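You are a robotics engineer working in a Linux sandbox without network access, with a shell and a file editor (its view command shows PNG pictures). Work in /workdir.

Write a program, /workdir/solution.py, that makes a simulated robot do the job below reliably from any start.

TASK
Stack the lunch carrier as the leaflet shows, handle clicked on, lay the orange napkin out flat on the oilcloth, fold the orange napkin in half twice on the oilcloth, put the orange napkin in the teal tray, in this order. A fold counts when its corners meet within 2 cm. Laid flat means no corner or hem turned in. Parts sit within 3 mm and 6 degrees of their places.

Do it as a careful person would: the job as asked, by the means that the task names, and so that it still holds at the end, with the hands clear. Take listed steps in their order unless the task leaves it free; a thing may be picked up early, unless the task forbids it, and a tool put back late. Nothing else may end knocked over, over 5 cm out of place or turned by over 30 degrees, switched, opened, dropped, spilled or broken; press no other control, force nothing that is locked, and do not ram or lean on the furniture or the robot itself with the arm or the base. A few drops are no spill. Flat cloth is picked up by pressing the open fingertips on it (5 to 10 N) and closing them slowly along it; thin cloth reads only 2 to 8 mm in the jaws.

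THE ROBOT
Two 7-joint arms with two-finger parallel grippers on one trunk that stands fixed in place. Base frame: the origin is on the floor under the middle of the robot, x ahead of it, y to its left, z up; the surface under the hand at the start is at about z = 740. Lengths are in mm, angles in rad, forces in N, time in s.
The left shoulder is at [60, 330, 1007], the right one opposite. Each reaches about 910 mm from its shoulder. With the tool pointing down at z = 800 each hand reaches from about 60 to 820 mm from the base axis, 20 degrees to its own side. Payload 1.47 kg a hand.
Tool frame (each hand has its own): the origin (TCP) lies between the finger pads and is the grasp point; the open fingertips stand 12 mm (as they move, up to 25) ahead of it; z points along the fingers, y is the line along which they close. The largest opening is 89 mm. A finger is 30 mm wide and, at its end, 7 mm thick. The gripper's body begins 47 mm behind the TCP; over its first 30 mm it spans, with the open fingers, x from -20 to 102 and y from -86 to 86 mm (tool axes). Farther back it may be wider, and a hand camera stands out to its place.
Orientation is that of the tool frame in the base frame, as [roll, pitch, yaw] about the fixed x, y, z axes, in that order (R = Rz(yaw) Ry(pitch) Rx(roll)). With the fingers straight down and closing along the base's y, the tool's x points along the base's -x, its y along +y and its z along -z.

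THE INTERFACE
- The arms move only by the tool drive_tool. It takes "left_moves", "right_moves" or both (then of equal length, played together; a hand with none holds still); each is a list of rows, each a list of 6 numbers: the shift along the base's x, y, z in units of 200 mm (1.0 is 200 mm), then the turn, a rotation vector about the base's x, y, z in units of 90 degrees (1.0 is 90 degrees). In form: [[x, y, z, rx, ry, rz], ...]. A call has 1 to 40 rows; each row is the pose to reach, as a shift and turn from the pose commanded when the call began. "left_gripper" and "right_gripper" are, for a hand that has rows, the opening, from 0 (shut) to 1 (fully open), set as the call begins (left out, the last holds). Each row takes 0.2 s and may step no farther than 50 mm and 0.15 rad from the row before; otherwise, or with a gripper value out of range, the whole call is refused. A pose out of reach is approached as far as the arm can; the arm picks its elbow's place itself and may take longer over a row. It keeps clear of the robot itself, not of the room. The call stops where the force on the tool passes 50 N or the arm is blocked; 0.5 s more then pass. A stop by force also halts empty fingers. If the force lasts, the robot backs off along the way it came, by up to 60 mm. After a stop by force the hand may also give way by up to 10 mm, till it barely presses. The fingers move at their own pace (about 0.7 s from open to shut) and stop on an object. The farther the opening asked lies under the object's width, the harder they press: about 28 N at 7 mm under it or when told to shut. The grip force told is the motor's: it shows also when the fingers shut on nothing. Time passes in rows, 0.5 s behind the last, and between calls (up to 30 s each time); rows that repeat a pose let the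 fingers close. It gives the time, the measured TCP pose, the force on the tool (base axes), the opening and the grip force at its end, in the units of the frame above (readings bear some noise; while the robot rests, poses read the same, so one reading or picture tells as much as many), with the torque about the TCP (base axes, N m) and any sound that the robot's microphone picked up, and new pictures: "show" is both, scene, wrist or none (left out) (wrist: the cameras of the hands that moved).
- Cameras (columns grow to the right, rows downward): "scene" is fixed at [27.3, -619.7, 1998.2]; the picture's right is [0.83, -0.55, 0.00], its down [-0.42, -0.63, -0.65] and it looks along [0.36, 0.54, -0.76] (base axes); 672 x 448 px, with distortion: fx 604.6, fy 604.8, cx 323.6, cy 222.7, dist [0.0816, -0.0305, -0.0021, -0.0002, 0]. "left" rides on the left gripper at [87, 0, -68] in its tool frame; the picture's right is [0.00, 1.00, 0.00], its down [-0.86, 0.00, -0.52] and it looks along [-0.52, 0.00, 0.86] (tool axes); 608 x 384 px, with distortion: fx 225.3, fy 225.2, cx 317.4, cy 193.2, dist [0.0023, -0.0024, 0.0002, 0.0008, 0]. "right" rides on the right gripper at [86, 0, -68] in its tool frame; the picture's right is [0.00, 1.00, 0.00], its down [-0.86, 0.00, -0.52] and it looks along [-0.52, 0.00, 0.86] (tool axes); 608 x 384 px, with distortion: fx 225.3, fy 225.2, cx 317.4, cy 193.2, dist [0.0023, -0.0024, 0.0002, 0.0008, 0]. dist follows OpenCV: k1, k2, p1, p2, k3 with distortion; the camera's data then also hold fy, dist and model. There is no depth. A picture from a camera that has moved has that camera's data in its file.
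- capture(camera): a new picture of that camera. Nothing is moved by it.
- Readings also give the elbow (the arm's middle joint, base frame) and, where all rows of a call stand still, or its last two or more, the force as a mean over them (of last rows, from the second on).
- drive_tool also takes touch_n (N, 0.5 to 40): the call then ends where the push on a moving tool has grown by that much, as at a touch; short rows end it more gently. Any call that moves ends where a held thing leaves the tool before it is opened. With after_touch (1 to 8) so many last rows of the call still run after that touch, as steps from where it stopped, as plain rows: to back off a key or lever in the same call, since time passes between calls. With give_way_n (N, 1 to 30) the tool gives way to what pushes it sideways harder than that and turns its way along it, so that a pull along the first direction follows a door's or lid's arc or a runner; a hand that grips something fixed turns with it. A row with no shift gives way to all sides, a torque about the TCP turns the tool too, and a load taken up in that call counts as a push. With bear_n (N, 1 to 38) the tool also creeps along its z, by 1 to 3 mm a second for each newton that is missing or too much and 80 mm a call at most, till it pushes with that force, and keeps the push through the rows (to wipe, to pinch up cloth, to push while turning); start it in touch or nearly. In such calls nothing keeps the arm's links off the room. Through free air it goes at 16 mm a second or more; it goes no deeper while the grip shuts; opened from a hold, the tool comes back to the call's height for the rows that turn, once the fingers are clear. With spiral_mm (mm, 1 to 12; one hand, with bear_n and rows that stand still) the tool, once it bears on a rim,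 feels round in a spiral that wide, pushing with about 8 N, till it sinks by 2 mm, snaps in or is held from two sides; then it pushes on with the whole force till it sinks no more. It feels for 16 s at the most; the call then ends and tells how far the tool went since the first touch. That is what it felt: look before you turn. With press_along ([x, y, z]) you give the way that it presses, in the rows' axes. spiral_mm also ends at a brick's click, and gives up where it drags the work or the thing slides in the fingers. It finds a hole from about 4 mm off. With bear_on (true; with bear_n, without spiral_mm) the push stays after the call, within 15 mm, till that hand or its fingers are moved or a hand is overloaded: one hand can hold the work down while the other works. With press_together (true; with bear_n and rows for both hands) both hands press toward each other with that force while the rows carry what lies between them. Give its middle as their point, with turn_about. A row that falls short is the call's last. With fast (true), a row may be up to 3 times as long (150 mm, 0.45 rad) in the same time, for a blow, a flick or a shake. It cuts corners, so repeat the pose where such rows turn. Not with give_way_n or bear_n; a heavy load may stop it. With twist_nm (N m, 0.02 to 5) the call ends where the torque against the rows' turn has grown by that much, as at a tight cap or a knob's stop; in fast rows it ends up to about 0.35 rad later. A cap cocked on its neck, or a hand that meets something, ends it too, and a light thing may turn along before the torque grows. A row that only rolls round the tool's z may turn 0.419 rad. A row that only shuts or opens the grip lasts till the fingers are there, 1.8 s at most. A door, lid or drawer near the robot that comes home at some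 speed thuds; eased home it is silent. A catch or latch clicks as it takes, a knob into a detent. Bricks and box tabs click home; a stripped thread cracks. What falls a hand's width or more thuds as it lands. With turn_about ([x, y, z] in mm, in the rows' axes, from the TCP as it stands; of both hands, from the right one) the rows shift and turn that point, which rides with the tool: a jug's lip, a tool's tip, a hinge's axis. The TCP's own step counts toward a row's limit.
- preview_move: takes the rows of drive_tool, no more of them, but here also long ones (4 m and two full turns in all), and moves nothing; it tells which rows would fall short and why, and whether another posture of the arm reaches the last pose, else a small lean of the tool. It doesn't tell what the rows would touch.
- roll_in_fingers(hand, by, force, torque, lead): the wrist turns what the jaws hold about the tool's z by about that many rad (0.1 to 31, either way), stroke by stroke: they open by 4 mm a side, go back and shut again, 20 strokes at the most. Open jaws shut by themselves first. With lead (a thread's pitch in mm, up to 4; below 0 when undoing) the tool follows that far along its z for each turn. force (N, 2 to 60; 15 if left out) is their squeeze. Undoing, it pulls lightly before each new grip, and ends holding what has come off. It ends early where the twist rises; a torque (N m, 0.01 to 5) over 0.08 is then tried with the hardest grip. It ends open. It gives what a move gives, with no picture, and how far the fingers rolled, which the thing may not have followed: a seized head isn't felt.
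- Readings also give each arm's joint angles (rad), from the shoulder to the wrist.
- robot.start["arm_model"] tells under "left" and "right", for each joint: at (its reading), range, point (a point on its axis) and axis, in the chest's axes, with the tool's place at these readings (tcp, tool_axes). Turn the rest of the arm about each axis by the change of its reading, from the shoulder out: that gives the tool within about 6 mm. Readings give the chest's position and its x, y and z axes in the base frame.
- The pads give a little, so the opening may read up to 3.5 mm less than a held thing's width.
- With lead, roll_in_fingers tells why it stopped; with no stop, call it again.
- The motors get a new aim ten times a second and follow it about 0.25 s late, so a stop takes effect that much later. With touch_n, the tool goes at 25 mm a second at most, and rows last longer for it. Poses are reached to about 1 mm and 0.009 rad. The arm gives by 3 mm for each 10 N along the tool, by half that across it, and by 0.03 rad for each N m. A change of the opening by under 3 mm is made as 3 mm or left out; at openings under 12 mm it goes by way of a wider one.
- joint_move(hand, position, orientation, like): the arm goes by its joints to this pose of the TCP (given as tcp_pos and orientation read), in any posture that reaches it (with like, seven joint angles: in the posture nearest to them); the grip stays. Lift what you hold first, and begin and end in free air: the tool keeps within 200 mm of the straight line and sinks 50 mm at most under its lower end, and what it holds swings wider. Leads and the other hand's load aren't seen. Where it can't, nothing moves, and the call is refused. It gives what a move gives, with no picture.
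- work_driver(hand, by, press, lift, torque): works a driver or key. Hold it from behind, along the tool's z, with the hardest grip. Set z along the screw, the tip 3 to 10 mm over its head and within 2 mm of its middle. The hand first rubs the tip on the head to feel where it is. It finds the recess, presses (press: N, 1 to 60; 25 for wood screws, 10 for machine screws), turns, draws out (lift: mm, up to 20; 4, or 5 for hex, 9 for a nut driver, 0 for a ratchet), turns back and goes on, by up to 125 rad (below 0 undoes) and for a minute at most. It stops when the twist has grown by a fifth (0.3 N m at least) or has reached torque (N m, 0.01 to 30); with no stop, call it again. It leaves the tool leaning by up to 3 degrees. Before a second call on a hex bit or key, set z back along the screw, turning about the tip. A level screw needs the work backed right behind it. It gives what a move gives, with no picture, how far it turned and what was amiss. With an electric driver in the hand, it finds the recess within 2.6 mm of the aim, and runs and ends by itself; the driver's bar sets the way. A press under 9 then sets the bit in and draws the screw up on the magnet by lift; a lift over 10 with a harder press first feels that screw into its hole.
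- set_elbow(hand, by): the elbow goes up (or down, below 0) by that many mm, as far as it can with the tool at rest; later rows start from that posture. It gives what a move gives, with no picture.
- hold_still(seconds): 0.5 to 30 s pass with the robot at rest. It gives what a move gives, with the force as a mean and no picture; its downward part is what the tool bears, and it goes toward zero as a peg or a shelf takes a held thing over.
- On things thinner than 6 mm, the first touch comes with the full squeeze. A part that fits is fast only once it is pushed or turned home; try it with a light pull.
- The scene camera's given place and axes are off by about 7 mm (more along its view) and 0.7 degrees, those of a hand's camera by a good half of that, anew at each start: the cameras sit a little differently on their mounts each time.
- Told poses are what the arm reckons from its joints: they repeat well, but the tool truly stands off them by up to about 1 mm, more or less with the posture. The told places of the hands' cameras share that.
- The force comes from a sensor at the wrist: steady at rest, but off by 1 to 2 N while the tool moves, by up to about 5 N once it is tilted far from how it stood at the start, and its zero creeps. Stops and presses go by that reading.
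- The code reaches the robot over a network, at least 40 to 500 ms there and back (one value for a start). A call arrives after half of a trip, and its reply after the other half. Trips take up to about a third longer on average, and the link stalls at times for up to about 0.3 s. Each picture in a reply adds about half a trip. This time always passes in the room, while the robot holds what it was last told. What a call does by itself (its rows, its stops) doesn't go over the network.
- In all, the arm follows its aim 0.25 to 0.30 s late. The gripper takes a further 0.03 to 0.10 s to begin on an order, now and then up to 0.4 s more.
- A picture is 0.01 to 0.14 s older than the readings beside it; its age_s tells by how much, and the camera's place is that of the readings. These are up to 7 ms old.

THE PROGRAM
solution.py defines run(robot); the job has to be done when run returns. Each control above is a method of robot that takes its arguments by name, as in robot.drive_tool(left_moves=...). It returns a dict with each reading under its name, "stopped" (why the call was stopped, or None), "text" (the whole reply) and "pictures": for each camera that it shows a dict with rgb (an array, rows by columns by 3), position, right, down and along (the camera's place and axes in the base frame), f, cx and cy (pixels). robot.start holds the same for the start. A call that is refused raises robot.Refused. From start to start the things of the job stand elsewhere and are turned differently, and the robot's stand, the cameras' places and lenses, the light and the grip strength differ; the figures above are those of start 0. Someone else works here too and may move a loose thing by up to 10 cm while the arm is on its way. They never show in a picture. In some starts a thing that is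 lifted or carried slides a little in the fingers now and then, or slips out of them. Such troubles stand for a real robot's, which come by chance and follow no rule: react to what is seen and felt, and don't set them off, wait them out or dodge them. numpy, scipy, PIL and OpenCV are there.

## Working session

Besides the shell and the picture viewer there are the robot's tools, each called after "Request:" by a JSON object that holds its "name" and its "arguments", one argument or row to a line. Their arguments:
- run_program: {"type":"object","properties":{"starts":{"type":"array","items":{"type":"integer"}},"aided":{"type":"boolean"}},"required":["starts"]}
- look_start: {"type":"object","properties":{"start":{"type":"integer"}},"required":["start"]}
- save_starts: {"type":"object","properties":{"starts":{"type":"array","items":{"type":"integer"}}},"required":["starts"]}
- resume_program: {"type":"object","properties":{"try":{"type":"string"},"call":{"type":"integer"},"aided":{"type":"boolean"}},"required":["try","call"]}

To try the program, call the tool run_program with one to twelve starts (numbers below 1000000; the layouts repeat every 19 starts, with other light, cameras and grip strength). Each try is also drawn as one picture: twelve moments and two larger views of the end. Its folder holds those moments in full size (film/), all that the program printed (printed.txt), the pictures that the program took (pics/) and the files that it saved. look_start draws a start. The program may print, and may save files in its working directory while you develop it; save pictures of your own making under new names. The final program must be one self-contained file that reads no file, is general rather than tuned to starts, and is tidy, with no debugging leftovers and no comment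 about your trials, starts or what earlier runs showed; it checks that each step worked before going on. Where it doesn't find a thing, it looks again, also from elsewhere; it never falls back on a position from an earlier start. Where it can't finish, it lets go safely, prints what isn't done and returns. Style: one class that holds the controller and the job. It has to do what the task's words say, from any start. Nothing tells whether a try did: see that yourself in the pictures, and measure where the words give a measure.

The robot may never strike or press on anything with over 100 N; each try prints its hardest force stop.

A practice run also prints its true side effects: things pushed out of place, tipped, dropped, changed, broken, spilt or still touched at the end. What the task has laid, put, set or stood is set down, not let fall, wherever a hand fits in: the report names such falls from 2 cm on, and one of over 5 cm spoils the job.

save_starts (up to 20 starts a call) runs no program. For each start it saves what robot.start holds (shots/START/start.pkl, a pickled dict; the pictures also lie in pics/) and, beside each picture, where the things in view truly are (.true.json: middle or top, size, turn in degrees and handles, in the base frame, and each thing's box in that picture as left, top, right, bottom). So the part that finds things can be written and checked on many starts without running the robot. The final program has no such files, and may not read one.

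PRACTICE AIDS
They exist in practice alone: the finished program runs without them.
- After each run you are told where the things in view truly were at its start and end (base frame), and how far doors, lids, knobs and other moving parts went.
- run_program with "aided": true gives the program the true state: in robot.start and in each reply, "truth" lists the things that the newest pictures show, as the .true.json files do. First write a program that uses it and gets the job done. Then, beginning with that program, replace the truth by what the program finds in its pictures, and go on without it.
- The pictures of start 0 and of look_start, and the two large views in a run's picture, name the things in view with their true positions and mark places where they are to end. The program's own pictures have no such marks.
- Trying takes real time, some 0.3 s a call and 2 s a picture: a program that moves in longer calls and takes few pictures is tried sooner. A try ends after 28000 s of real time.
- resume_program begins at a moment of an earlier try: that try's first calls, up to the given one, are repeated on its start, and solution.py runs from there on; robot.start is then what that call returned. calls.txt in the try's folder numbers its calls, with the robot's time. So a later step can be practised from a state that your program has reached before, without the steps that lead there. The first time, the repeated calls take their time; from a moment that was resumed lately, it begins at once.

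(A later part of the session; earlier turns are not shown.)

```bash
cd /workdir && cp -r src bak/src_075 && wc -l src/*.py && cat src/00_head.py src/10_motion.py
```

```text
   274 src/00_head.py
   183 src/10_motion.py
   213 src/20_camera.py
    66 src/30_edges.py
   195 src/40_parts.py
   332 src/50_carrier.py
   202 src/60_cloth.py
   333 src/70_handling.py
   368 src/80_napkin.py
    42 src/90_run.py
  2208 total
"""Stack the lunch carrier, then spread the napkin, fold it twice and lay it in the tray.

Lengths are in mm and angles in degrees unless a name says otherwise. A pose is a pair
(position, rotation matrix) in the base frame.
"""
from functools import lru_cache
from itertools import combinations, islice, product
from types import SimpleNamespace

import cv2
import numpy as np
from scipy import ndimage
from scipy.optimize import least_squares
from scipy.spatial.transform import Rotation

LEFT, RIGHT = "left", "right"
OTHER = {LEFT: RIGHT, RIGHT: LEFT}
X, Y, UP = np.eye(3)
TABLE = 740.0

# The robot.
SHOULDER = {LEFT: np.array([60.0, 330.0, 1007.0]), RIGHT: np.array([60.0, -330.0, 1007.0])}
ARM_LENGTH, FOREARM, WRIST_OFFSET, WRIST_BULGE, TOOL_LENGTH = 648.0, 351.0, 76.0, 62.0, 247.0
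FULL_GAP, FINGER_HALF_WIDTH = 89.0, 14.0
DOWN = np.diag([-1.0, 1.0, -1.0])
CAMERA_PLACE = np.array([86.5, 0.0, -68.0])
CAMERA_ALONG = np.array([-0.518, 0.0, 0.855])
SAFE_HEIGHT, CARRY_HEIGHT = 1005.0, 1020.0
EASY_JOINTS = (0.0, -0.5, 0.0, 2.2, 0.0, 1.3, 0.0)

# The things of the job.
OILCLOTH_HALF = np.array([200.0, 190.0])
DOT_PITCH = np.array([40.0, 38.0])
POT_RADIUS, POT_HEIGHT, RIM_RADIUS = 55.5, 54.0, 53.3
ROD_OFFSET, ROD_HEIGHT = 68.0, 191.0
SOCKET_OFFSET, SOCKET_HEIGHT = 80.0, 45.0
TIER, HANDLE_FOOT, SPOON_FOOT = 48.0, 177.0, 4.0
# The napkin's plaid: squares to a side, their size and pitch, and how far the outer ones lie from a hem.
NAPKIN = 310.0
SQUARES, SQUARE, PLAID_PITCH, HEM_MARGINS = 8, 27.0, 38.8, np.array([13.8, 24.0])
CARRIER, RED, YELLOW, LID, HANDLE, SPOON = "carrier", "red pot", "yellow pot", "lid", "handle", "spoon"

# How the inside of an edge differs from its outside.
ANY, DARK, REDDISH, GREEN = range(4)


def vec(*values):
    return np.array(values, float)


def norm(v):
    return np.linalg.norm(v, axis=-1)


def unit(v):
    v = np.asarray(v, float)
    return v / np.maximum(norm(v), 1e-9)[..., None]


def at_height(point, z):
    return vec(point[0], point[1], z)


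def heading(v):
    return np.degrees(np.arctan2(v[1], v[0]))


def toward(angle):
    return vec(np.cos(np.radians(angle)), np.sin(np.radians(angle)), 0.0)


def wrap(value, period=360.0):
    return (value + period / 2) % period - period / 2


def turn(axis, angle):
    return Rotation.from_rotvec(unit(axis) * np.radians(angle)).as_matrix()


def facing(yaw, pitch=0.0):
    """Tool pointing down, its camera looking toward yaw; pitch tips the fingers to the camera's side."""
    return turn(UP, yaw) @ turn(Y, pitch) @ DOWN


def axes(z, x):
    """Rotation with the given z axis and an x axis as near to x as it can be."""
    y = unit(np.cross(z, x))
    return np.column_stack([np.cross(y, unit(z)), y, unit(z)])


def apply(pose, points):
    return np.asarray(points, float) @ pose[1].T + pose[0]


def chain(a, b):
    return apply(a, b[0]), a[1] @ b[1]


def inverse(pose):
    return -pose[1].T @ pose[0], pose[1].T


def shifted(pose, by):
    return pose[0] + by, pose[1]


def nudged(pose, change):
    """The pose after a shift (first three values) and a turn in rad (last three) along its own axes."""
    return chain(pose, (change[:3], Rotation.from_rotvec(change[3:]).as_matrix()))


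def angle_between(a, b):
    return np.degrees(Rotation.from_matrix(a @ b.T).magnitude())


def poses_between(a, b):
    """Closely spaced poses on the straight way from one pose to another."""
    change = Rotation.from_matrix(b[1] @ a[1].T).as_rotvec()
    return [(a[0] + share * (b[0] - a[0]), Rotation.from_rotvec(share * change).as_matrix() @ a[1])
            for share in np.linspace(0, 1, 2 + int(norm(b[0] - a[0]) / 20 + norm(change) / 0.15))]


def box_corners(xs, ys, zs):
    return np.array([(x, y, z) for x in xs for y in ys for z in zs], float)


def grid(xs, ys, z):
    return np.stack(np.broadcast_arrays(np.asarray(xs, float)[:, None], np.asarray(ys, float)[None, :], z), -1)


def edge_rows(points, tangents, tube=0.0, section=(0, 0), contrast=ANY, end=(0, 0, 0)):
    """Samples of an edge; seen from above, its outside lies to the right of the tangent.

    The edge may be the outline of a bar with a rounding radius (tube) and a half width and height (section).
    The edge across a bar's end gives the way that the end faces.
    """
    tangents = tangents + 0 * points
    up = np.where(abs(tangents[:, 2:]) > 0.9, Y, UP)
    return np.column_stack([points, tangents, section[0] * np.cross(tangents, up), section[1] * up,
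                            np.tile([*end, tube, contrast], (len(points), 1))])


def ring(radius, count):
    return radius * np.array([toward(angle) for angle in np.arange(count) * 360 / count])


def circle_edge(centre, radius, count, sense=1, **profile):
    return edge_rows(centre + ring(radius, count), np.cross(UP, ring(sense, count)), **profile)


def line_edge(start, stop, count, **profile):
    return edge_rows(np.linspace(start, stop, 2 * count + 1)[1::2], unit(np.subtract(stop, start)), **profile)


def both_sides(start, stop, count, **profile):
    return np.vstack([line_edge(start, stop, count, **profile), line_edge(stop, start, count, **profile)])


def shape(*edges, body_height=-np.inf):
    """The edges of a part in its own frame; a pot-wide body of this height may hide some."""
    return SimpleNamespace(edges=np.vstack(edges), body_height=body_height)


def rim_edges(foot):
    return np.vstack([circle_edge((foot + 52.8) * UP, RIM_RADIUS, 48, sense, section=(1.45, 1.1), contrast=DARK)
                      for sense in (1, -1)])


def ear_edges(z):
    """The two flat ears that take the rods, along x."""
    corners = vec((59, -11, 0), (79, -11, 0), (79, 11, 0), (59, 11, 0))
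    return np.vstack([line_edge(side * a + z * UP, side * b + z * UP, 8)
                      for side in (1, -1) for a, b in zip(corners, corners[1:])])


def rod_edges(z):
    """The topmost ears, at a height, and the rods above them."""
    rods = [both_sides((x, 0, z + 12), (x, 0, ROD_HEIGHT - 12), int((ROD_HEIGHT - z) / 10), tube=3)
            for x in (ROD_OFFSET, -ROD_OFFSET)]
    return np.vstack(rods + [ear_edges(z)])


def knob_edges(foot):
    return circle_edge((foot + 26) * UP, 8.8, 12, tube=2, contrast=DARK)


def disc_edges(foot):
    return circle_edge((foot + 7.6) * UP, 55.2, 48, tube=1)


def bar_edges(foot):
    """The handle's bar, along x; the caps under it end at its foot."""
    middle, profile = (foot + 22) * UP, dict(tube=4.5, contrast=REDDISH)
    ends = [line_edge(middle + 72.5 * x - 4 * along, middle + 72.5 * x + 4 * along, 8, section=(0, 3.3), end=x, **profile)
            for x in (X, -X) for along in (Y, UP)]
    return np.vstack(ends + [both_sides(middle - 72 * X, middle + 72 * X, 24, section=(4.2, 3.3), **profile)])


def grip_edges():
    """The spoon's green grip, which rises along z from its end."""
    ends = [line_edge(4 * UP - 2 * along, 4 * UP + 2 * along, 5, tube=4, contrast=GREEN, end=-UP) for along in (X, Y)]
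    return np.vstack(ends + [both_sides(6 * UP, 82 * UP, 20, tube=6, contrast=GREEN)])


def bowl_edges():
    """The rim of the spoon's bowl, which is wide along x and hollow toward -y."""
    flat = vec((16, 0, 0), (0, 0, 24), (0, 0, 0))
    return edge_rows(ring(1, 24) @ flat + (0, -1, 128), unit(np.cross(UP, ring(1, 24)) @ flat))


RIM = shape(rim_edges(0))
EARS = shape(ear_edges(45.6), body_height=POT_HEIGHT)
POT = shape(RIM.edges, EARS.edges, *[circle_edge(vec(x, 0, 45.6), 4, 8) for x in (ROD_OFFSET, -ROD_OFFSET)],
            body_height=POT_HEIGHT)
DISC, KNOB = shape(disc_edges(0)), shape(knob_edges(0))
SOCKET = shape(circle_edge(vec(0, SOCKET_OFFSET, SOCKET_HEIGHT), 7.5, 16, contrast=DARK))
BAR, GRIP = shape(bar_edges(0)), shape(grip_edges())
SHAPES = {RED: POT, YELLOW: POT, LID: shape(DISC.edges, KNOB.edges), HANDLE: BAR,
          SPOON: shape(GRIP.edges, bowl_edges())}

# Convex pieces that cover what a held part hides from the camera.
POT_BULK = [np.vstack([ring(POT_RADIUS, 24) + z * UP for z in (0, POT_HEIGHT)]),
            box_corners((-79, 79), (-11, 11), (43, 46))]
BULK = {RED: POT_BULK, YELLOW: POT_BULK, LID: [SHAPES[LID].edges[:, :3]],
        HANDLE: [box_corners((-77, 77), (-9, 9), (0, 30))],
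        SPOON: [box_corners((-6, 6), (-6, 6), (0, 104)), box_corners((-16, 16), (-6, 8), (104, 152))]}

# How far a part may be off along and about its own axes when its pose is fitted.
ON_TABLE = (20, 20, 0.3, 0.02, 0.02, 10)
IN_PINCH = (3, 3, 3, 4, 4, 3)
# Ways in which a load may have slid in the fingers: shifts and turns in rad along the tool's axes.
SLIPS = [vec(along, 0, down, 0, tip, 0) for along, tip, down in product((0, 8, -8), (0, 0.12, -0.12), (0, 7, 14))]

POT_GAP, PINCH_GAP, SLACK_GAP, SLIDE_GAP, CLAMP_GAP = 24.0, 40.0, 32.0, 76.0, 64.0
# How far the folded napkin is slid over the table's edge, and how far from its side the fingertips press for that.
OVERHANG, PRESS_DEPTH = 23.0, 58.0
# Where along the table's edge the left arm has most room between its shoulder and the trunk.
CLAMP_Y = 160.0
# The halved napkin points this much to the left, away from the carrier, as it is folded again.
STRIP_HEADING = 9.0
TRAY_HALF, TRAY_HEIGHT, TRAY_FLOOR = 110.0, 30.0, 4.0
HEADROOM, HOVERS = 35.0, (240, 180, 120, 70, 22)
MOST_LAYS = 70
# Shares of the way along and of the way down, as hanging cloth is laid.
LAY_PATH = ((0, 0), (0.2, 0.05), (0.45, 0.28), (0.72, 0.62), (0.92, 0.9), (1.0, 1.0))
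SPOON_WATCH = vec(450, -10, 1010), facing(270, 90)
CALIBRATION_VIEWS = {
    LEFT: [(60, -70, 200, 20), (-90, -30, 280, 10), (0, 110, 110, 20), (0, 0, 250, 10), (-40, 40, 160, 20)],
    RIGHT: [(20, -130, 170, 20), (-150, 20, 110, 15), (-130, -130, 260, 20), (-60, -90, 150, 0), (-60, -90, 230, 20)]}
SEARCH_VIEWS = [(570, -100, 180), (440, -20, 110), (650, -150, 200), (430, -150, 180), (560, 80, 150), (450, 150, 220)]


class LunchJob:
    """The two-arm controller and the job it does."""

    def __init__(self, robot):
        self.robot = robot
        self.state = dict(robot.start)
        self.mount = {LEFT: np.zeros(6), RIGHT: np.zeros(6)}
        self.oilcloth = None
        self.edge = None
        self.sound = ""
        self.aim = {}
        self.parts = {}
        self.stack = [CARRIER]
        self.held = {LEFT: None, RIGHT: None}
        self.clicked = False
        self.napkin = None
        self.tray = None
        self.misses = []
        self.last_held = None
        self.chance = np.random.default_rng(0)
        self.slides, self.stalls, self.touches, self.widest = 0, 0, 0, 0.0

    # ---------------------------------------------------------------- moving the arms

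    def pose(self, hand):
        return (vec(*self.state[hand + "_tcp_pos"]),
                Rotation.from_euler("xyz", self.state[hand + "_orientation"]).as_matrix())

    def gap(self, hand):
        return self.state[hand + "_finger_gap"]

    def force(self, hand):
        return vec(*self.state[hand + "_ft_force"])

    @staticmethod
    def tip_length(gap):
        """How far the fingertips stand ahead of the TCP at this opening."""
        return np.sqrt(55.0 ** 2 - (gap / 2 - 9) ** 2) - 30

    @staticmethod
    def lean_and_twist(rotation):
        """Split a tool rotation into a lean from straight down (rotation vector) and a twist, in rad."""
        axis = np.cross(-UP, rotation[:, 2])
        lean = unit(axis) * np.arctan2(norm(axis), -rotation[2, 2])
        rest = Rotation.from_rotvec(-lean).as_matrix() @ rotation @ DOWN
        return lean, np.arctan2(rest[1, 0], rest[0, 0])

    @staticmethod
    def wrist(hand, pose):
        """Where the forearm ends when the tool has this pose."""
        along = pose[1][:, 2]
        flange = pose[0] - TOOL_LENGTH * along
        back = SHOULDER[hand] - flange
        return flange + WRIST_OFFSET * unit(back - (back @ along) * along)

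    def spare_reach(self, hand, pose):
        return ARM_LENGTH - norm(self.wrist(hand, pose) - SHOULDER[hand])

    def spare_twist(self, hand, pose):
        """Roughly how many degrees the last joint stays from its stops at this pose."""
        twist = np.degrees(self.lean_and_twist(pose[1])[1])
        return abs(wrap(twist - heading(pose[0] - SHOULDER[hand])))

    def tracks(self, goals, step, other_way=False):
        """Cut the hands' lists of poses into rows, turning each wrist the way that its last joint should allow."""
        legs = {}
        for hand, poses in goals.items():
            position, rotation = self.pose(hand)
            lean, twist = self.lean_and_twist(rotation)
            last_joint = self.state[hand + "_joint angles"][6] * (1 if hand == RIGHT else -1)
            middle = twist + last_joint - np.radians(heading(position - SHOULDER[hand]))
            legs[hand] = [np.r_[position, lean, twist]]
            for position, rotation in poses:
                lean, new = self.lean_and_twist(rotation)
                near = twist + wrap(new - twist, 2 * np.pi)
                centre = middle + np.radians(heading(position - SHOULDER[hand]))
                if abs(near - twist) > 0.3:
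                    near = centre + wrap(new - centre, 2 * np.pi)
                    near -= other_way * 2 * np.pi * np.sign(near - twist)
                twist = near
                legs[hand].append(np.r_[position, lean, twist])
        rows = {hand: [] for hand in goals}
        for k in range(len(next(iter(goals.values())))):
            changes = {hand: leg[k + 1] - leg[k] for hand, leg in legs.items()}
            count = 1 + int(max(max(norm(d[:3]) / step, (norm(d[3:6]) + abs(d[6])) / max(0.13, step / 350))
                                for d in changes.values()))
            for hand, change in changes.items():
                for q in legs[hand][k] + np.arange(1, count + 1)[:, None] / count * change:
                    rotation = Rotation.from_rotvec(q[3:6]) * Rotation.from_rotvec(q[6] * UP)
                    rows[hand].append((q[:3], rotation.as_matrix() @ DOWN))
        return rows

    def commanded(self, hand):
        """The pose that the next rows will count from."""
        return self.aim[hand] if hand in self.aim and self.error(hand, self.aim[hand]) < 3 else self.pose(hand)

    def drive(self, **arguments):
        reply = self.robot.drive_tool(**arguments)
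        self.state.update(reply)
        self.sound = str(reply.get("heard", ""))
        if reply["stopped"] or "bear_n" in arguments:
            self.aim.clear()
        return reply["stopped"]

    @staticmethod
    def as_rows(origin, track):
        return np.array([np.r_[(p - origin[0]) / 200, Rotation.from_matrix(r @ origin[1].T).as_rotvec() / (np.pi / 2)]
                         for p, r in track])

    def can_follow(self, goals, other_way=False):
        """Ask the robot whether the hands could follow these lists of poses together."""
        rows = {hand + "_moves": self.as_rows(self.commanded(hand), track[::-(len(track) // 40 + 1)][::-1]).tolist()
                for hand, track in self.tracks(goals, 45, other_way).items()}
        try:
            self.preview = self.robot.preview_move(**rows)["text"]
            return "every row is in reach" in self.preview
        except self.robot.Refused as e:
            self.preview = str(e)
            return False

    def move_both(self, goals, gaps=None, step=45.0, rest=0, other_way=False, **options):
        """Lead the hands through their poses together; returns why the motion stopped early, or None."""
        tracks = {hand: rows + rows[-1:] * rest for hand, rows in self.tracks(goals, step, other_way).items()}
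        origin = {hand: self.commanded(hand) for hand in goals}
        arguments = {hand + "_gripper": float(np.clip(gap / FULL_GAP, 0, 1)) for hand, gap in (gaps or {}).items()}
        while any(tracks.values()):
            rows = {hand: self.as_rows(origin[hand], track[:40]) for hand, track in tracks.items()}
            count = min(int(np.cumprod(norm(r[:, 3:]) < 1.6).sum()) for r in rows.values())
            stopped = self.drive(**{hand + "_moves": r[:count].tolist() for hand, r in rows.items()},
                                 **arguments, **options)
            if stopped:
                return stopped
            origin = {hand: track[count - 1] for hand, track in tracks.items()}
            self.aim.update(origin)
            tracks = {hand: track[count:] for hand, track in tracks.items()}
        return None

    def move(self, hand, *poses, gap=None, **options):
        return self.move_both({hand: poses}, None if gap is None else {hand: gap}, **options)

    def shift(self, hand, by, **options):
        return self.move(hand, shifted(self.pose(hand), by), **options)

    def set_gap(self, hand, gap, rows=1, **options):
        return self.drive(**{hand + "_moves": [[0.0] * 6] * rows, hand + "_gripper": gap / FULL_GAP}, **options)

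    def error(self, hand, pose):
        """Distance from a pose, with each degree counted as 2 mm."""
        here = self.pose(hand)
        return max(norm(here[0] - pose[0]), 2 * angle_between(here[1], pose[1]))

    def settle(self, hand, pose, tolerance=1.0):
        """Close in on a pose in free air."""
        for _ in range(3):
            if self.error(hand, pose) < tolerance:
                break
            self.move(hand, pose, step=20, rest=1)

    def within_reach(self, hand, pose):
        """The pose, drawn toward the shoulder as far as the arm needs."""
        inward = unit(at_height(SHOULDER[hand] - pose[0], 0))
        for _ in range(60):
            if self.spare_reach(hand, pose) > 6:
                break
            pose = shifted(pose, 4 * inward)
        return pose

    def column(self, hand, pose, height):
        """Poses that rise from a pose to a height, as steeply as the arm's reach allows."""
        levels = np.linspace(pose[0][2], height, int(max(height - pose[0][2], 0) / 43) + 2)[1:]
        return [self.within_reach(hand, (at_height(pose[0], z), pose[1])) for z in levels if z > pose[0][2] + 1]

    def go(self, hand, *poses, **options):
        """Move through free air; anything that stops the arm is an error."""
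        stopped = self.move(hand, *poses, **options)
        if stopped:
            raise RuntimeError(f"the {hand} arm was stopped: {stopped}")

    def travel(self, hand, pose, height=SAFE_HEIGHT, **options):
        """Go to a pose by way of a height that clears everything on the table."""
        poses = self.column(hand, self.pose(hand), height) + self.column(hand, pose, height)[::-1] + [pose]
        turning = angle_between(pose[1], self.pose(hand)[1]) > 20
        other_way = turning and not self.can_follow({hand: poses}) and self.can_follow({hand: poses}, True)
        self.go(hand, *poses, rest=2, other_way=other_way, **options)
        if self.error(hand, pose) > 8:
            self.rearrange(hand, pose)

    def rearrange(self, hand, pose):
        """Let the arm take its easiest posture for a pose in free air."""
        if min(pose[0][2], self.pose(hand)[0][2]) < TABLE + 110:
            raise RuntimeError(f"the {hand} arm is too low to take another posture")
        orientation = Rotation.from_matrix(pose[1]).as_euler("xyz").tolist()
        self.state.update(self.robot.joint_move(hand=hand, position=pose[0].tolist(), orientation=orientation,
                                                like=list(EASY_JOINTS)))

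    def unwind(self, hand):
        """Bring an elbow that has wandered aside back up, away from the table and the other arm."""
        if abs(self.state[hand + "_joint angles"][2]) > 0.45:
            self.attempt(lambda: self.rearrange(hand, self.pose(hand)))

    def park(self, hand):
        side = np.sign(SHOULDER[hand][1])
        self.travel(hand, (vec(420, 480 * side, SAFE_HEIGHT + 20), facing(180)))
        self.unwind(hand)
```

```bash
cd /workdir && cat src/20_camera.py src/30_edges.py src/40_parts.py
```

```text
    # ---------------------------------------------------------------- pictures

    def make_view(self, hand, picture):
        left, _, right = np.linalg.svd(np.column_stack([picture["right"], picture["down"], picture["along"]]))
        told = vec(*picture["position"]), left @ right
        view = SimpleNamespace(
            hand=hand, told=told, pose=nudged(told, self.mount[hand]), tool=self.pose(hand), gap=self.gap(hand),
            image=cv2.GaussianBlur(picture["rgb"].astype(np.float32), (0, 0), 0.7), dist=vec(*picture["dist"]),
            matrix=np.array([[picture["f"], 0, picture["cx"]], [0, picture["fy"], picture["cy"]], [0, 0, 1.0]]))
        view.free = self.beside_fingers(view)
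        return view

    def look(self, hand):
        return self.make_view(hand, self.robot.capture(camera=hand)["pictures"][hand])

    def lookout(self, hand, target, height, rotation):
        """Tool pose at a height from which the hand's camera looks at a target, as nearly as the arm can."""
        eye, along = rotation @ CAMERA_PLACE, rotation @ CAMERA_ALONG
        return self.within_reach(hand, (target + along * (height + eye[2] - target[2]) / along[2] - eye, rotation))

    def look_at(self, hand, target, height, rotation, **options):
        self.travel(hand, self.lookout(hand, target, height, rotation), **options)
        return self.look(hand)

    @staticmethod
    def project(view, points):
        q = (points - view.pose[0]) @ view.pose[1]
        x, y = (np.clip(q[..., k] / np.maximum(q[..., 2], 1e-3), -2.5, 2.5) for k in (0, 1))
        k1, k2, p1, p2 = view.dist[:4]
        r2 = x * x + y * y
        radial = 1 + k1 * r2 + k2 * r2 * r2
        bent = np.stack([x * radial + 2 * p1 * x * y + p2 * (r2 + 2 * x * x),
                         y * radial + 2 * p2 * x * y + p1 * (r2 + 2 * y * y)], -1)
        return bent * np.diag(view.matrix)[:2] + view.matrix[:2, 2]

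    @staticmethod
    def rays(view, pixels):
        flat = cv2.undistortPoints(np.asarray(pixels, float).reshape(-1, 1, 2), view.matrix, view.dist)[:, 0]
        return unit(np.column_stack([flat, np.ones(len(flat))]) @ view.pose[1].T)

    def on_level(self, view, pixels, z):
        rays = self.rays(view, pixels)
        return view.pose[0] + rays * ((z - view.pose[0][2]) / np.minimum(rays[:, 2:], -1e-3))

    @staticmethod
    def pick(image, pixels):
        """Values of an image at pixels of any array shape; zero outside it."""
        flat = pixels.reshape(-1, 2).astype(np.float32)
        padded = np.pad(flat, ((0, -len(flat) % 256), (0, 0))).reshape(-1, 256, 2)
        values = cv2.remap(image, padded, None, cv2.INTER_LINEAR).reshape(-1, *image.shape[2:])
        return values[:len(flat)].reshape(pixels.shape[:-1] + image.shape[2:])

    def colours(self, view, points):
        """The colours seen toward points, and which of these are in the picture and clear of the fingers."""
        pixels = self.project(view, points)
        return self.pick(view.image, pixels), self.pick(view.free, pixels) > 0.99

    def gripper_boxes(self, gap):
        """Rough boxes round the fingers and their links, as (x, y, z) ranges in the tool frame."""
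        tip, inner = self.tip_length(gap), gap / 2
        boxes = [((-45, 45), (-55, 55), (-240, -88))]
        for side in (1, -1):
            boxes += [((-16, 16), (side * inner, side * (inner + 8)), (tip - 22, tip)),
                      ((-16, 16), (side * inner, side * (inner + 14)), (tip - 45, tip - 22)),
                      ((-20, 20), (side * (inner - 4), side * (inner + 24)), (tip - 62, tip - 45)),
                      ((-20, 20), (0, side * (inner + 42)), (-88, tip - 62))]
        return boxes

    @lru_cache
    def hand_model(self, gap):
        """Boxes round the gripper and its camera, and points all through them."""
        boxes = self.gripper_boxes(gap) + [((70, 103), (-16, 16), (-88, -47)), ((30, 90), (-12, 12), (-130, -80))]
        return np.array(boxes), np.vstack([box_corners(*(np.linspace(a, b, max(int(abs(b - a) / 18), 1) + 2) for a, b in box))
                                           for box in boxes])

    def beside_fingers(self, view):
        """Mask of the part of a hand's picture that its own gripper leaves free."""
        free = np.ones(view.image.shape[:2], np.uint8)
        for box in self.gripper_boxes(view.gap)[1:] + [((-37, 37), (-40, 40), (-80, -76))]:
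            corners = self.project(view, apply(view.tool, box_corners(*box)))
            cv2.fillConvexPoly(free, cv2.convexHull(corners.astype(np.int32)), 0)
        free[-30:] = 0
        return cv2.erode(free, np.ones((7, 7), np.uint8), borderValue=0).astype(np.float32)

    @staticmethod
    def tints(colours):
        """Log ratios of red and of blue to green, and log brightness."""
        log = np.log(colours + 8)
        return log[..., 0] - log[..., 1], log[..., 2] - log[..., 1], log[..., 1]

    def top_view(self, view, z):
        """A level over the table as a grid of spots 2 mm apart, their colours and which of them are in view."""
        spots = grid(np.arange(280, 900, 2), np.arange(-460, 800, 2), z)
        return (spots, *self.colours(view, spots))

    @staticmethod
    def blobs(mask, least):
        """The connected patches of a mask with at least so many cells, the largest first."""
        labels = ndimage.label(ndimage.binary_opening(mask))[0]
        sizes = np.bincount(labels.ravel())
        return [labels == k for k in np.argsort(-sizes) if k and sizes[k] >= least]

    # ---------------------------------------------------------------- the oilcloth, and the cameras' mounts

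    def yellow(self, colours):
        red, blue, light = self.tints(colours)
        return (red > -0.12) & (red < 0.26) & (blue < -0.55 - red) & (light > 4.0)

    def find_dots(self, view):
        """Centres of the oilcloth's dots in a picture."""
        ground = cv2.medianBlur(view.image.astype(np.uint8), 13).astype(np.float32)
        red, blue, _ = self.tints(ground)
        inside = ndimage.binary_erosion((abs(red - 0.07) < 0.22) & (blue < -0.4) & (view.free > 0), iterations=6)
        rise = view.image[..., 2] - ground[..., 2]
        dots = []
        for v, u in zip(*np.nonzero(inside & (rise > 12) & (rise == ndimage.maximum_filter(rise, 9)))):
            patch = rise[v - 6:v + 7, u - 6:u + 7] - 0.4 * rise[v, u]
            labels = ndimage.label(patch > 0)[0]
            blob = labels == labels[6, 6]
            if blob[1:-1, 1:-1].sum() == blob.sum():
                dots.append(vec(u - 6, v - 6) + ndimage.center_of_mass(blob * patch)[::-1])
        return np.array(dots)

    def camera_from_dots(self, view):
        """The camera's pose in the frame of the dot lattice, and the cells of the dots; None if they are too few."""
        dots = self.find_dots(view)
        if len(dots) < 20:
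            return None
        spots = self.on_level(view, dots, TABLE)
        links = (spots[:, None] - spots[None]).reshape(-1, 3)
        links = links[abs(norm(links) - DOT_PITCH.mean()) < 5]
        angle = np.degrees(np.angle(np.sum((links[:, 0] + 1j * links[:, 1]) ** 4))) / 4
        results = []
        for yaw in (angle, angle + 90):
            seed = spots[np.argmin(norm(spots - np.median(spots, 0)))]
            trial = SimpleNamespace(**vars(view))
            trial.pose = chain(inverse((seed, turn(UP, yaw))), view.pose)
            for radius, tolerance in ((100, 9), (150, 6), (400, 5), (400, 1.5)):
                flat = self.on_level(trial, dots, 0)[:, :2]
                cells = np.round(flat / DOT_PITCH)
                good = (norm(flat) < radius) & (norm(flat - cells * DOT_PITCH) < tolerance)
                if good.sum() < 8:
                    break
                points, start = np.column_stack([cells * DOT_PITCH, 0 * cells[:, 0]])[good], trial.pose

                def misfit(change):
                    trial.pose = nudged(start, change)
                    return (self.project(trial, points) - dots[good]).ravel()

                fit = least_squares(misfit, np.zeros(6), loss="cauchy", f_scale=0.4, x_scale="jac")
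                trial.pose = nudged(start, fit.x)
            else:
                results.append((np.median(abs(fit.fun)) * len(dots) / good.sum(), good.sum(), trial.pose, cells[good]))
        best = min(results, key=lambda result: result[0], default=None)
        return best[2:] if best and best[0] < 0.4 and best[1] >= 18 else None

    def solve_mounts(self, sightings):
        """Fit both cameras' mounting errors and the oilcloth's pose to (view, camera pose on the lattice, cells)."""
        def lattice(view, seen, mount):
            return chain(nudged(view.told, mount), inverse(seen))

        def mounts(x):
            return {LEFT: x[:6], RIGHT: x[6:12]}

        def misfit(x):
            errors = [x[:12] / np.tile([10, 10, 10, 0.03, 0.03, 0.03], 2)]
            for view, seen, _ in sightings:
                eye = nudged(view.told, mounts(x)[view.hand])
                tilt = Rotation.from_matrix(turn(UP, -x[14]) @ eye[1] @ seen[1].T)
                half_turn = turn(UP, 180 * round(tilt.magnitude() / np.pi))
                offset = turn(UP, -x[14]) @ (eye[0] - vec(x[12], x[13], TABLE)) - half_turn @ seen[0]
                errors += [np.r_[wrap(offset[:2], DOT_PITCH), offset[2]] / 0.6,
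                           (tilt * Rotation.from_matrix(half_turn)).as_rotvec() / 0.001]
            return np.concatenate(errors)

        first = lattice(*sightings[0][:2], np.zeros(6))
        x = np.r_[np.zeros(12), first[0][:2], wrap(heading(first[1][:, 0]), 180)]
        x = least_squares(misfit, x, loss="soft_l1", f_scale=2, x_scale="jac").x
        self.mount = mounts(x)
        frame = vec(x[12], x[13], TABLE), turn(UP, x[14])
        cells = np.vstack([
            np.round(apply(chain(inverse(frame), lattice(view, seen, self.mount[view.hand])),
                           np.column_stack([own * DOT_PITCH, 0 * own[:, 0]]))[:, :2] / DOT_PITCH)
            for view, seen, own in sightings])
        middle = [max(range(-8, 9), key=lambda k: np.sum(abs(column - k) <= 4)) for column in cells.T]
        self.oilcloth = apply(frame, np.r_[middle * DOT_PITCH, 0]), frame[1]

    def calibrate(self):
        """Find the oilcloth and learn from its dots how the cameras sit on the hands."""
        self.move_both({hand: [(at_height(self.pose(hand)[0], SAFE_HEIGHT + 30), facing(180))] for hand in OTHER},
                       {hand: 0 for hand in OTHER})
        for target in (vec(540, 300, TABLE), vec(540, 100, TABLE), vec(540, 520, TABLE)):
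            spots, colours, seen = self.top_view(self.look_at(LEFT, target, 1060, facing(180, 20)), TABLE)
            cloth = self.blobs(self.yellow(colours) & seen, 10000)
            if cloth:
                break
        else:
            raise RuntimeError("the oilcloth wasn't found")
        middle, sightings = spots[cloth[0]].mean(0), []
        for hand, views in CALIBRATION_VIEWS.items():
            for x, y, yaw, pitch in views:
                view = self.look_at(hand, middle + (x, y, 0), SAFE_HEIGHT, facing(yaw, pitch))
                seen = self.camera_from_dots(view)
                if seen:
                    sightings.append((view, *seen))
                if sum(sighting[0].hand == hand for sighting in sightings) == 3:
                    break
            if hand == LEFT:
                self.park(hand)
        if {sighting[0].hand for sighting in sightings} != {LEFT, RIGHT}:
            raise RuntimeError("the oilcloth's dots couldn't be made out")
        self.solve_mounts(sightings)

    # ---------------------------------------------------------------- fitting shapes to pictures

    def trace(self, view, pose, shape):
        """Where the camera sees a shape's edges: their points in its frame, pixels, outward normals and visibility."""
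        points, tangents, width, height, end = shape.edges[:, :15].reshape(-1, 5, 3).transpose(1, 0, 2)
        eye = apply(inverse(pose), view.pose[0])
        across = np.cross(unit(points - eye), tangents)
        outward = unit(across) * np.where((across * end).sum(1) < 0, -1, 1)[:, None]
        points = points + outward * shape.edges[:, 15:16] + sum(
            half * np.sign((half * outward).sum(1))[:, None] for half in (width, height))
        pixels, ahead, outside = (self.project(view, apply(pose, points + step)) for step in (0, tangents, outward))
        normals = unit(ahead - pixels)[:, ::-1] * [-1, 1]
        normals *= np.sign((normals * (outside - pixels)).sum(1))[:, None]
        sight = points[:, None] + unit(eye - points)[:, None] * np.arange(4, 200, 6)[:, None]
        hidden = ((norm(sight[..., :2]) < POT_RADIUS + 1) & (sight[..., 2] < shape.body_height)).any(1)
        side_on = ~end.any(1) | (abs((across * end).sum(1)) > 0.6)
        return points, pixels, normals, side_on & ~hidden & (self.pick(view.free, pixels) > 0.99)

    def edge_hits(self, view, pose, shape, span):
        """For each edge sample, the best matching pixel within span of it and how well it matches."""
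        points, pixels, normals, seen = self.trace(view, pose, shape)
        offsets = np.arange(-span - 1, span + 1.1, 0.5)
        lines = pixels[:, None] + normals[:, None] * offsets[:, None]
        profiles = sum(self.pick(view.image, lines + normals[:, None, ::-1] * [-k, k]) for k in (-1, 0, 1)) / 3
        slopes = (profiles[:, 2:] - profiles[:, :-2]) / (profiles.mean((1, 2)) + 20)[:, None, None]
        red, blue = (tint[:, 2:] - tint[:, :-2] for tint in self.tints(profiles)[:2])
        strength = np.choose(shape.edges[:, 16:].astype(int),
                             [norm(slopes) / 1.7, slopes[..., 0], -1.5 * red - 0.7 * blue, red])
        before, peak, after = strength[:, :-2], strength[:, 1:-1], strength[:, 2:]
        merit = np.maximum(peak, 0) * (peak >= before) * (peak >= after)
        best = np.arange(len(merit)), np.argmax(merit * np.exp(-0.7 * (offsets[2:-2] / span) ** 2), 1)
        bend = np.minimum(before + after - 2 * peak, -1e-6)[best]
        offset = offsets[2:-2][best[1]] + 0.25 * np.clip((before - after)[best] / bend, -1, 1)
        return SimpleNamespace(points=points, pixels=pixels + normals * offset[:, None], normals=normals, seen=seen,
                               weight=np.clip((merit[best] - 0.02) / 0.05, 0, 1) * seen)

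    def support(self, views, pose, shape, span=1.0):
        """The share of a shape's visible edges that the pictures bear out."""
        hits = [self.edge_hits(view, pose, shape, span) for view in views]
        return sum(hit.weight.sum() for hit in hits) / max(sum(hit.seen.sum() for hit in hits), len(shape.edges) / 4)

    def fit_shape(self, views, pose, shape, freedom=ON_TABLE, spans=(5, 3, 2, 1.5)):
        """Refine a shape's pose; freedom is how far it may be off along and about its own axes."""
        start, x = pose, np.zeros(6)
        scale = np.r_[freedom[:3], np.radians(freedom[3:])]
        for span in spans:
            hits = [self.edge_hits(view, nudged(start, x * scale), shape, span) for view in views]

            def misfit(trial):
                moved = nudged(start, trial * scale)
                return np.concatenate([((self.project(view, apply(moved, hit.points)) - hit.pixels) * hit.normals).sum(1)
                                       for view, hit in zip(views, hits)])

            for tolerance in (span, span / 2, span / 4):
                errors = misfit(x)
                slopes = np.column_stack([misfit(x + step) - errors for step in 1e-3 * np.eye(6)]) / 1e-3
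                weights = np.concatenate([hit.weight for hit in hits]) / (1 + (errors / tolerance) ** 2)
                x = x - np.linalg.solve(slopes.T * weights @ slopes + 2 * np.eye(6), slopes.T * weights @ errors + 2 * x)
        return nudged(start, x * scale)

    def best_turn(self, views, pose, shape, angles):
        """The turn of a shape about its own z axis that the pictures bear out best."""
        poses = [(pose[0], pose[1] @ turn(UP, angle)) for angle in angles]
        scores = [self.support(views, candidate, shape, 1.5) for candidate in poses]
        return poses[np.argmax(ndimage.uniform_filter1d(scores, 3, mode="nearest"))]

    # ---------------------------------------------------------------- finding the parts

    def tiers(self):
        return min(len(self.stack), 3)

    def carrier_edges(self):
        """The edges that show the carrier's turn, those of its round top, and the height of its body."""
        level = TIER * (self.tiers() - 1)
        marks = bar_edges(HANDLE_FOOT) if HANDLE in self.stack else rod_edges(level + 45.6 if level else 20)
        if LID not in self.stack:
            top = [rim_edges(level)]
        else:
            top = [disc_edges(level + TIER)] + [knob_edges(level + TIER)] * (HANDLE not in self.stack)
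        return marks, np.vstack(top), level + POT_HEIGHT - 2

    def shape_of(self, name):
        if name != CARRIER:
            return SHAPES[name]
        marks, top, height = self.carrier_edges()
        return shape(marks, top, SOCKET.edges, body_height=height)

    def past_load(self, view):
        """The view without the part of it that the hand's load hides."""
        held = self.held[view.hand]
        if not held:
            return view
        free = np.ones_like(view.free)
        for corners in BULK[held.name]:
            pixels = self.project(view, apply(chain(view.tool, held.pose), corners))
            cv2.fillConvexPoly(free, cv2.convexHull(pixels.astype(np.int32)), 0)
        return SimpleNamespace(**{**vars(view), "free": view.free * cv2.erode(free, np.ones((9, 9)))})

    @staticmethod
    def ring_mean(feature, inner, outer):
        """Mean of a top view's feature over a ring round each spot."""
        radius = norm(grid(np.arange(-70, 71, 2), np.arange(-70, 71, 2), 0))
        ring = (radius >= inner) & (radius <= outer)
        return cv2.filter2D(feature.astype(np.float32), -1, ring / ring.sum(), borderType=cv2.BORDER_CONSTANT)

    @staticmethod
    def peaks(spots, score, least):
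        cells = (score > least) & (score == ndimage.maximum_filter(score, 25))
        return spots[cells][np.argsort(-score[cells])][:6]

    def spot_rim(self, view, name, foot):
        """An open pot standing at a height, found by its dark rim and told from the others by what is in it."""
        spots, colours, seen = self.top_view(view, foot + 52)
        light = np.log(colours[..., 0] + 8)
        groove = np.clip((ndimage.grey_closing(light, 7) - light) / 0.3, 0, 1) * seen
        score = (self.ring_mean(groove, 52, 55) - self.ring_mean(groove, 60, 64) / 2) / np.maximum(
            self.ring_mean(seen, 52, 55), 0.6)
        for centre in self.peaks(spots, score, 0.35):
            food = seen & (norm(spots - centre) < 25)
            if food.sum() < 40:
                continue
            red, blue, _ = self.tints(np.median(colours[food], 0))
            if name == (YELLOW if red < 0.16 else RED if red + blue > 0.2 else CARRIER):
                pose = self.fit_shape([view], (at_height(centre, foot), np.eye(3)), RIM)
                if self.support([view], pose, RIM) > 0.6:
                    return pose
        return None

    def spot_lid(self, view, foot=TABLE):
        spots, colours, seen = self.top_view(view, foot + 8)
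        red, blue, light = self.tints(colours)
        pale = (abs(red) < 0.14) & (blue > -0.32) & (light > 4.3) & seen
        share = [self.ring_mean(pale, *ring) / np.maximum(self.ring_mean(seen, *ring), 0.5)
                 for ring in ((34, 52), (60, 68))]
        for centre in self.peaks(spots, share[0] - share[1] / 2, 0.6):
            outline = DISC if HANDLE in self.stack else SHAPES[LID]
            pose = self.fit_shape([view], (at_height(centre, foot), np.eye(3)), outline, spans=(8, 5, 3, 2))
            knob, visible = self.colours(view, apply(pose, 28 * UP))
            dark = visible and knob[1] < 0.65 * np.median(colours[seen & (norm(spots - centre) < 45), 1])
            knobbed = HANDLE in self.stack or dark and self.support([view], pose, KNOB, 2.5) > 0.6
            if knobbed and self.support([view], pose, outline) > 0.6:
                return pose
        return None

    def spot_pot(self, view, name):
        pose = self.spot_rim(view, name, TABLE)
        return pose and self.best_turn([view], pose, EARS, np.arange(0, 180, 1.5))

    def spot_carrier(self, view):
        level = TIER * (self.tiers() - 1)
        if LID in self.stack:
            top = self.spot_lid(view, TABLE + level + TIER)
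        else:
            top = self.spot_rim(view, self.stack[-1], TABLE + level)
        if not top:
            return None
        known = self.parts.get(CARRIER, top)[1]
        whole = self.shape_of(CARRIER)
        pose = self.best_turn([view], (at_height(top[0], TABLE), known), whole, np.arange(-90, 90, 1.5))
        pose = self.fit_shape([view], pose, whole, spans=(3, 2))
        if self.edge_hits(view, pose, shape(self.carrier_edges()[0], body_height=whole.body_height), 1).weight.sum() < 30:
            return None
        sides = [pose, (pose[0], pose[1] @ turn(UP, 180))]
        marks = [self.socket_mark(view, side, whole.body_height) for side in sides]
        if CARRIER in self.parts or max(marks) > 0.25:
            return sides[int(marks[1] > marks[0] + 0.25)]
        return None

    def strips(self, view, z, matches, length):
        """Middle and heading of each narrow patch of about this length whose tints match."""
        spots, colours, seen = self.top_view(view, z)
        red, blue, _ = self.tints(colours)
        wood = seen & (red > 0.08) & (red < 0.36) & (blue > -0.62) & (blue < -0.28)
        if not wood.any():
            return
        for blob in self.blobs(matches(red - np.median(red[wood]), blue - np.median(blue[wood])) & seen, length):
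            points = spots[blob] - spots[blob].mean(0)
            along, across = np.linalg.svd(points, full_matrices=False)[2][:2]
            ends = np.percentile(points @ along, (0, 100))
            if 0.9 < np.ptp(ends) / length < 1.25 and np.ptp(points @ across) < 40:
                yield spots[blob].mean(0) + along * ends.mean(), heading(along)

    def spot_handle(self, view):
        """The handle, standing on its caps or lying on either side."""
        def reddish(red, blue):
            return (red > 0.06) & (red < 0.42) & (red + blue > 0.12)

        for middle, yaw in self.strips(view, TABLE + 18, reddish, 154):
            options = []
            for roll, height in ((0, 22), (90, 9), (-90, 9)):
                rotation = turn(UP, yaw) @ turn(X, roll)
                pose = at_height(middle, TABLE + height) - 22 * rotation[:, 2], rotation
                pose = self.fit_shape([view], pose, BAR, self.lying(pose), (8, 5, 3, 2))
                caps = self.colours(view, apply(pose, box_corners((-71, -65, 65, 71), [0], (4, 7, 10))) + 5 * UP)
                red, blue, _ = self.tints(caps[0])
                shine = np.mean((red < 0.15) & (blue > -0.3) & caps[1]) if roll else 0.45
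                if self.support([view], pose, BAR, 1.5) > 0.55:
                    options.append((shine, roll, pose))
            if options:
                return max(options)[2]
        return None

    def spot_spoon(self, view):
        for middle, yaw in self.strips(view, TABLE + 6, lambda red, blue: (red < -0.4) & (blue < 0.1), 86):
            for along in (toward(yaw), -toward(yaw)):
                pose = at_height(middle - 43 * along, TABLE + 6), axes(along, np.cross(UP, along))
                bowl, seen = self.colours(view, apply(pose, box_corners((-9, 9), [0], (116, 128, 140))))
                red, blue, _ = self.tints(bowl)
                if np.mean((abs(red) < 0.15) & (blue > -0.3) & seen) > 0.6:
                    return self.fit_shape([view], pose, SHAPES[SPOON], self.lying(pose))
        return None

    @staticmethod
    def lying(pose):
        """How far a part that rests on the table in this pose may be off, along and about its own axes."""
        upright = abs(pose[1][2]) > 0.7
        return np.r_[np.where(upright, 0.3, 20), np.where(upright, 10, 0.02)]

    def socket_mark(self, view, pose, body_height):
        """How clearly the socket's dark mouth shows where a pose of the carrier has it."""
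        hits = self.edge_hits(view, pose, shape(SOCKET.edges, body_height=body_height), 1.5)
        return np.quantile(hits.weight, 0.3)

    def spot(self, name, view):
        """Look for a part anywhere in a picture and note its pose; returns whether it was found."""
        finders = {CARRIER: self.spot_carrier, LID: self.spot_lid, HANDLE: self.spot_handle, SPOON: self.spot_spoon}
        pose = finders[name](view) if name in finders else self.spot_pot(view, name)
        if pose:
            self.parts[name] = self.fit_shape([view], pose, self.shape_of(name), self.lying(pose), (3, 2, 1.5))
        return bool(pose)

    def track(self, name, view, least=0.58):
        """Refine a part's pose from a picture; returns whether it is still about where it was."""
        view, outline = self.past_load(view), self.shape_of(name)
        pose = self.fit_shape([view], self.parts[name], outline, np.minimum(self.lying(self.parts[name]), 2))
        there = self.support([view], pose, outline) > least
        if there:
            self.parts[name] = pose
        return there

    def notice(self, name, view):
        """Note a part's new place if a picture happens to show that it has been moved."""
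        known = self.parts[name]
        if self.spot(name, view) and norm(self.parts[name][0] - known[0]) < 5:
            self.parts[name] = known

    def glance(self, name, hand, places):
        """Look for a part at each (x, y, yaw of the camera) till it is found; returns whether it was."""
        self.clear_for(hand)
        return any(self.spot(name, self.look_at(hand, vec(x, y, TABLE), 1040, facing(yaw, 20), gap=0))
                   for x, y, yaw in places)

    def around(self, name):
        """Places to look at so that a part shows beside the fingers, from several sides."""
        return [(*(self.parts[name][0] + 60 * toward(yaw))[:2], yaw) for yaw in (180, 120, 240)]

    def search(self, name, hand=RIGHT):
        """Look for a part where it was last seen, then all over the table."""
        if not self.glance(name, hand, (self.around(name) if name in self.parts else []) + SEARCH_VIEWS):
            raise RuntimeError(f"the {name} wasn't found")
```

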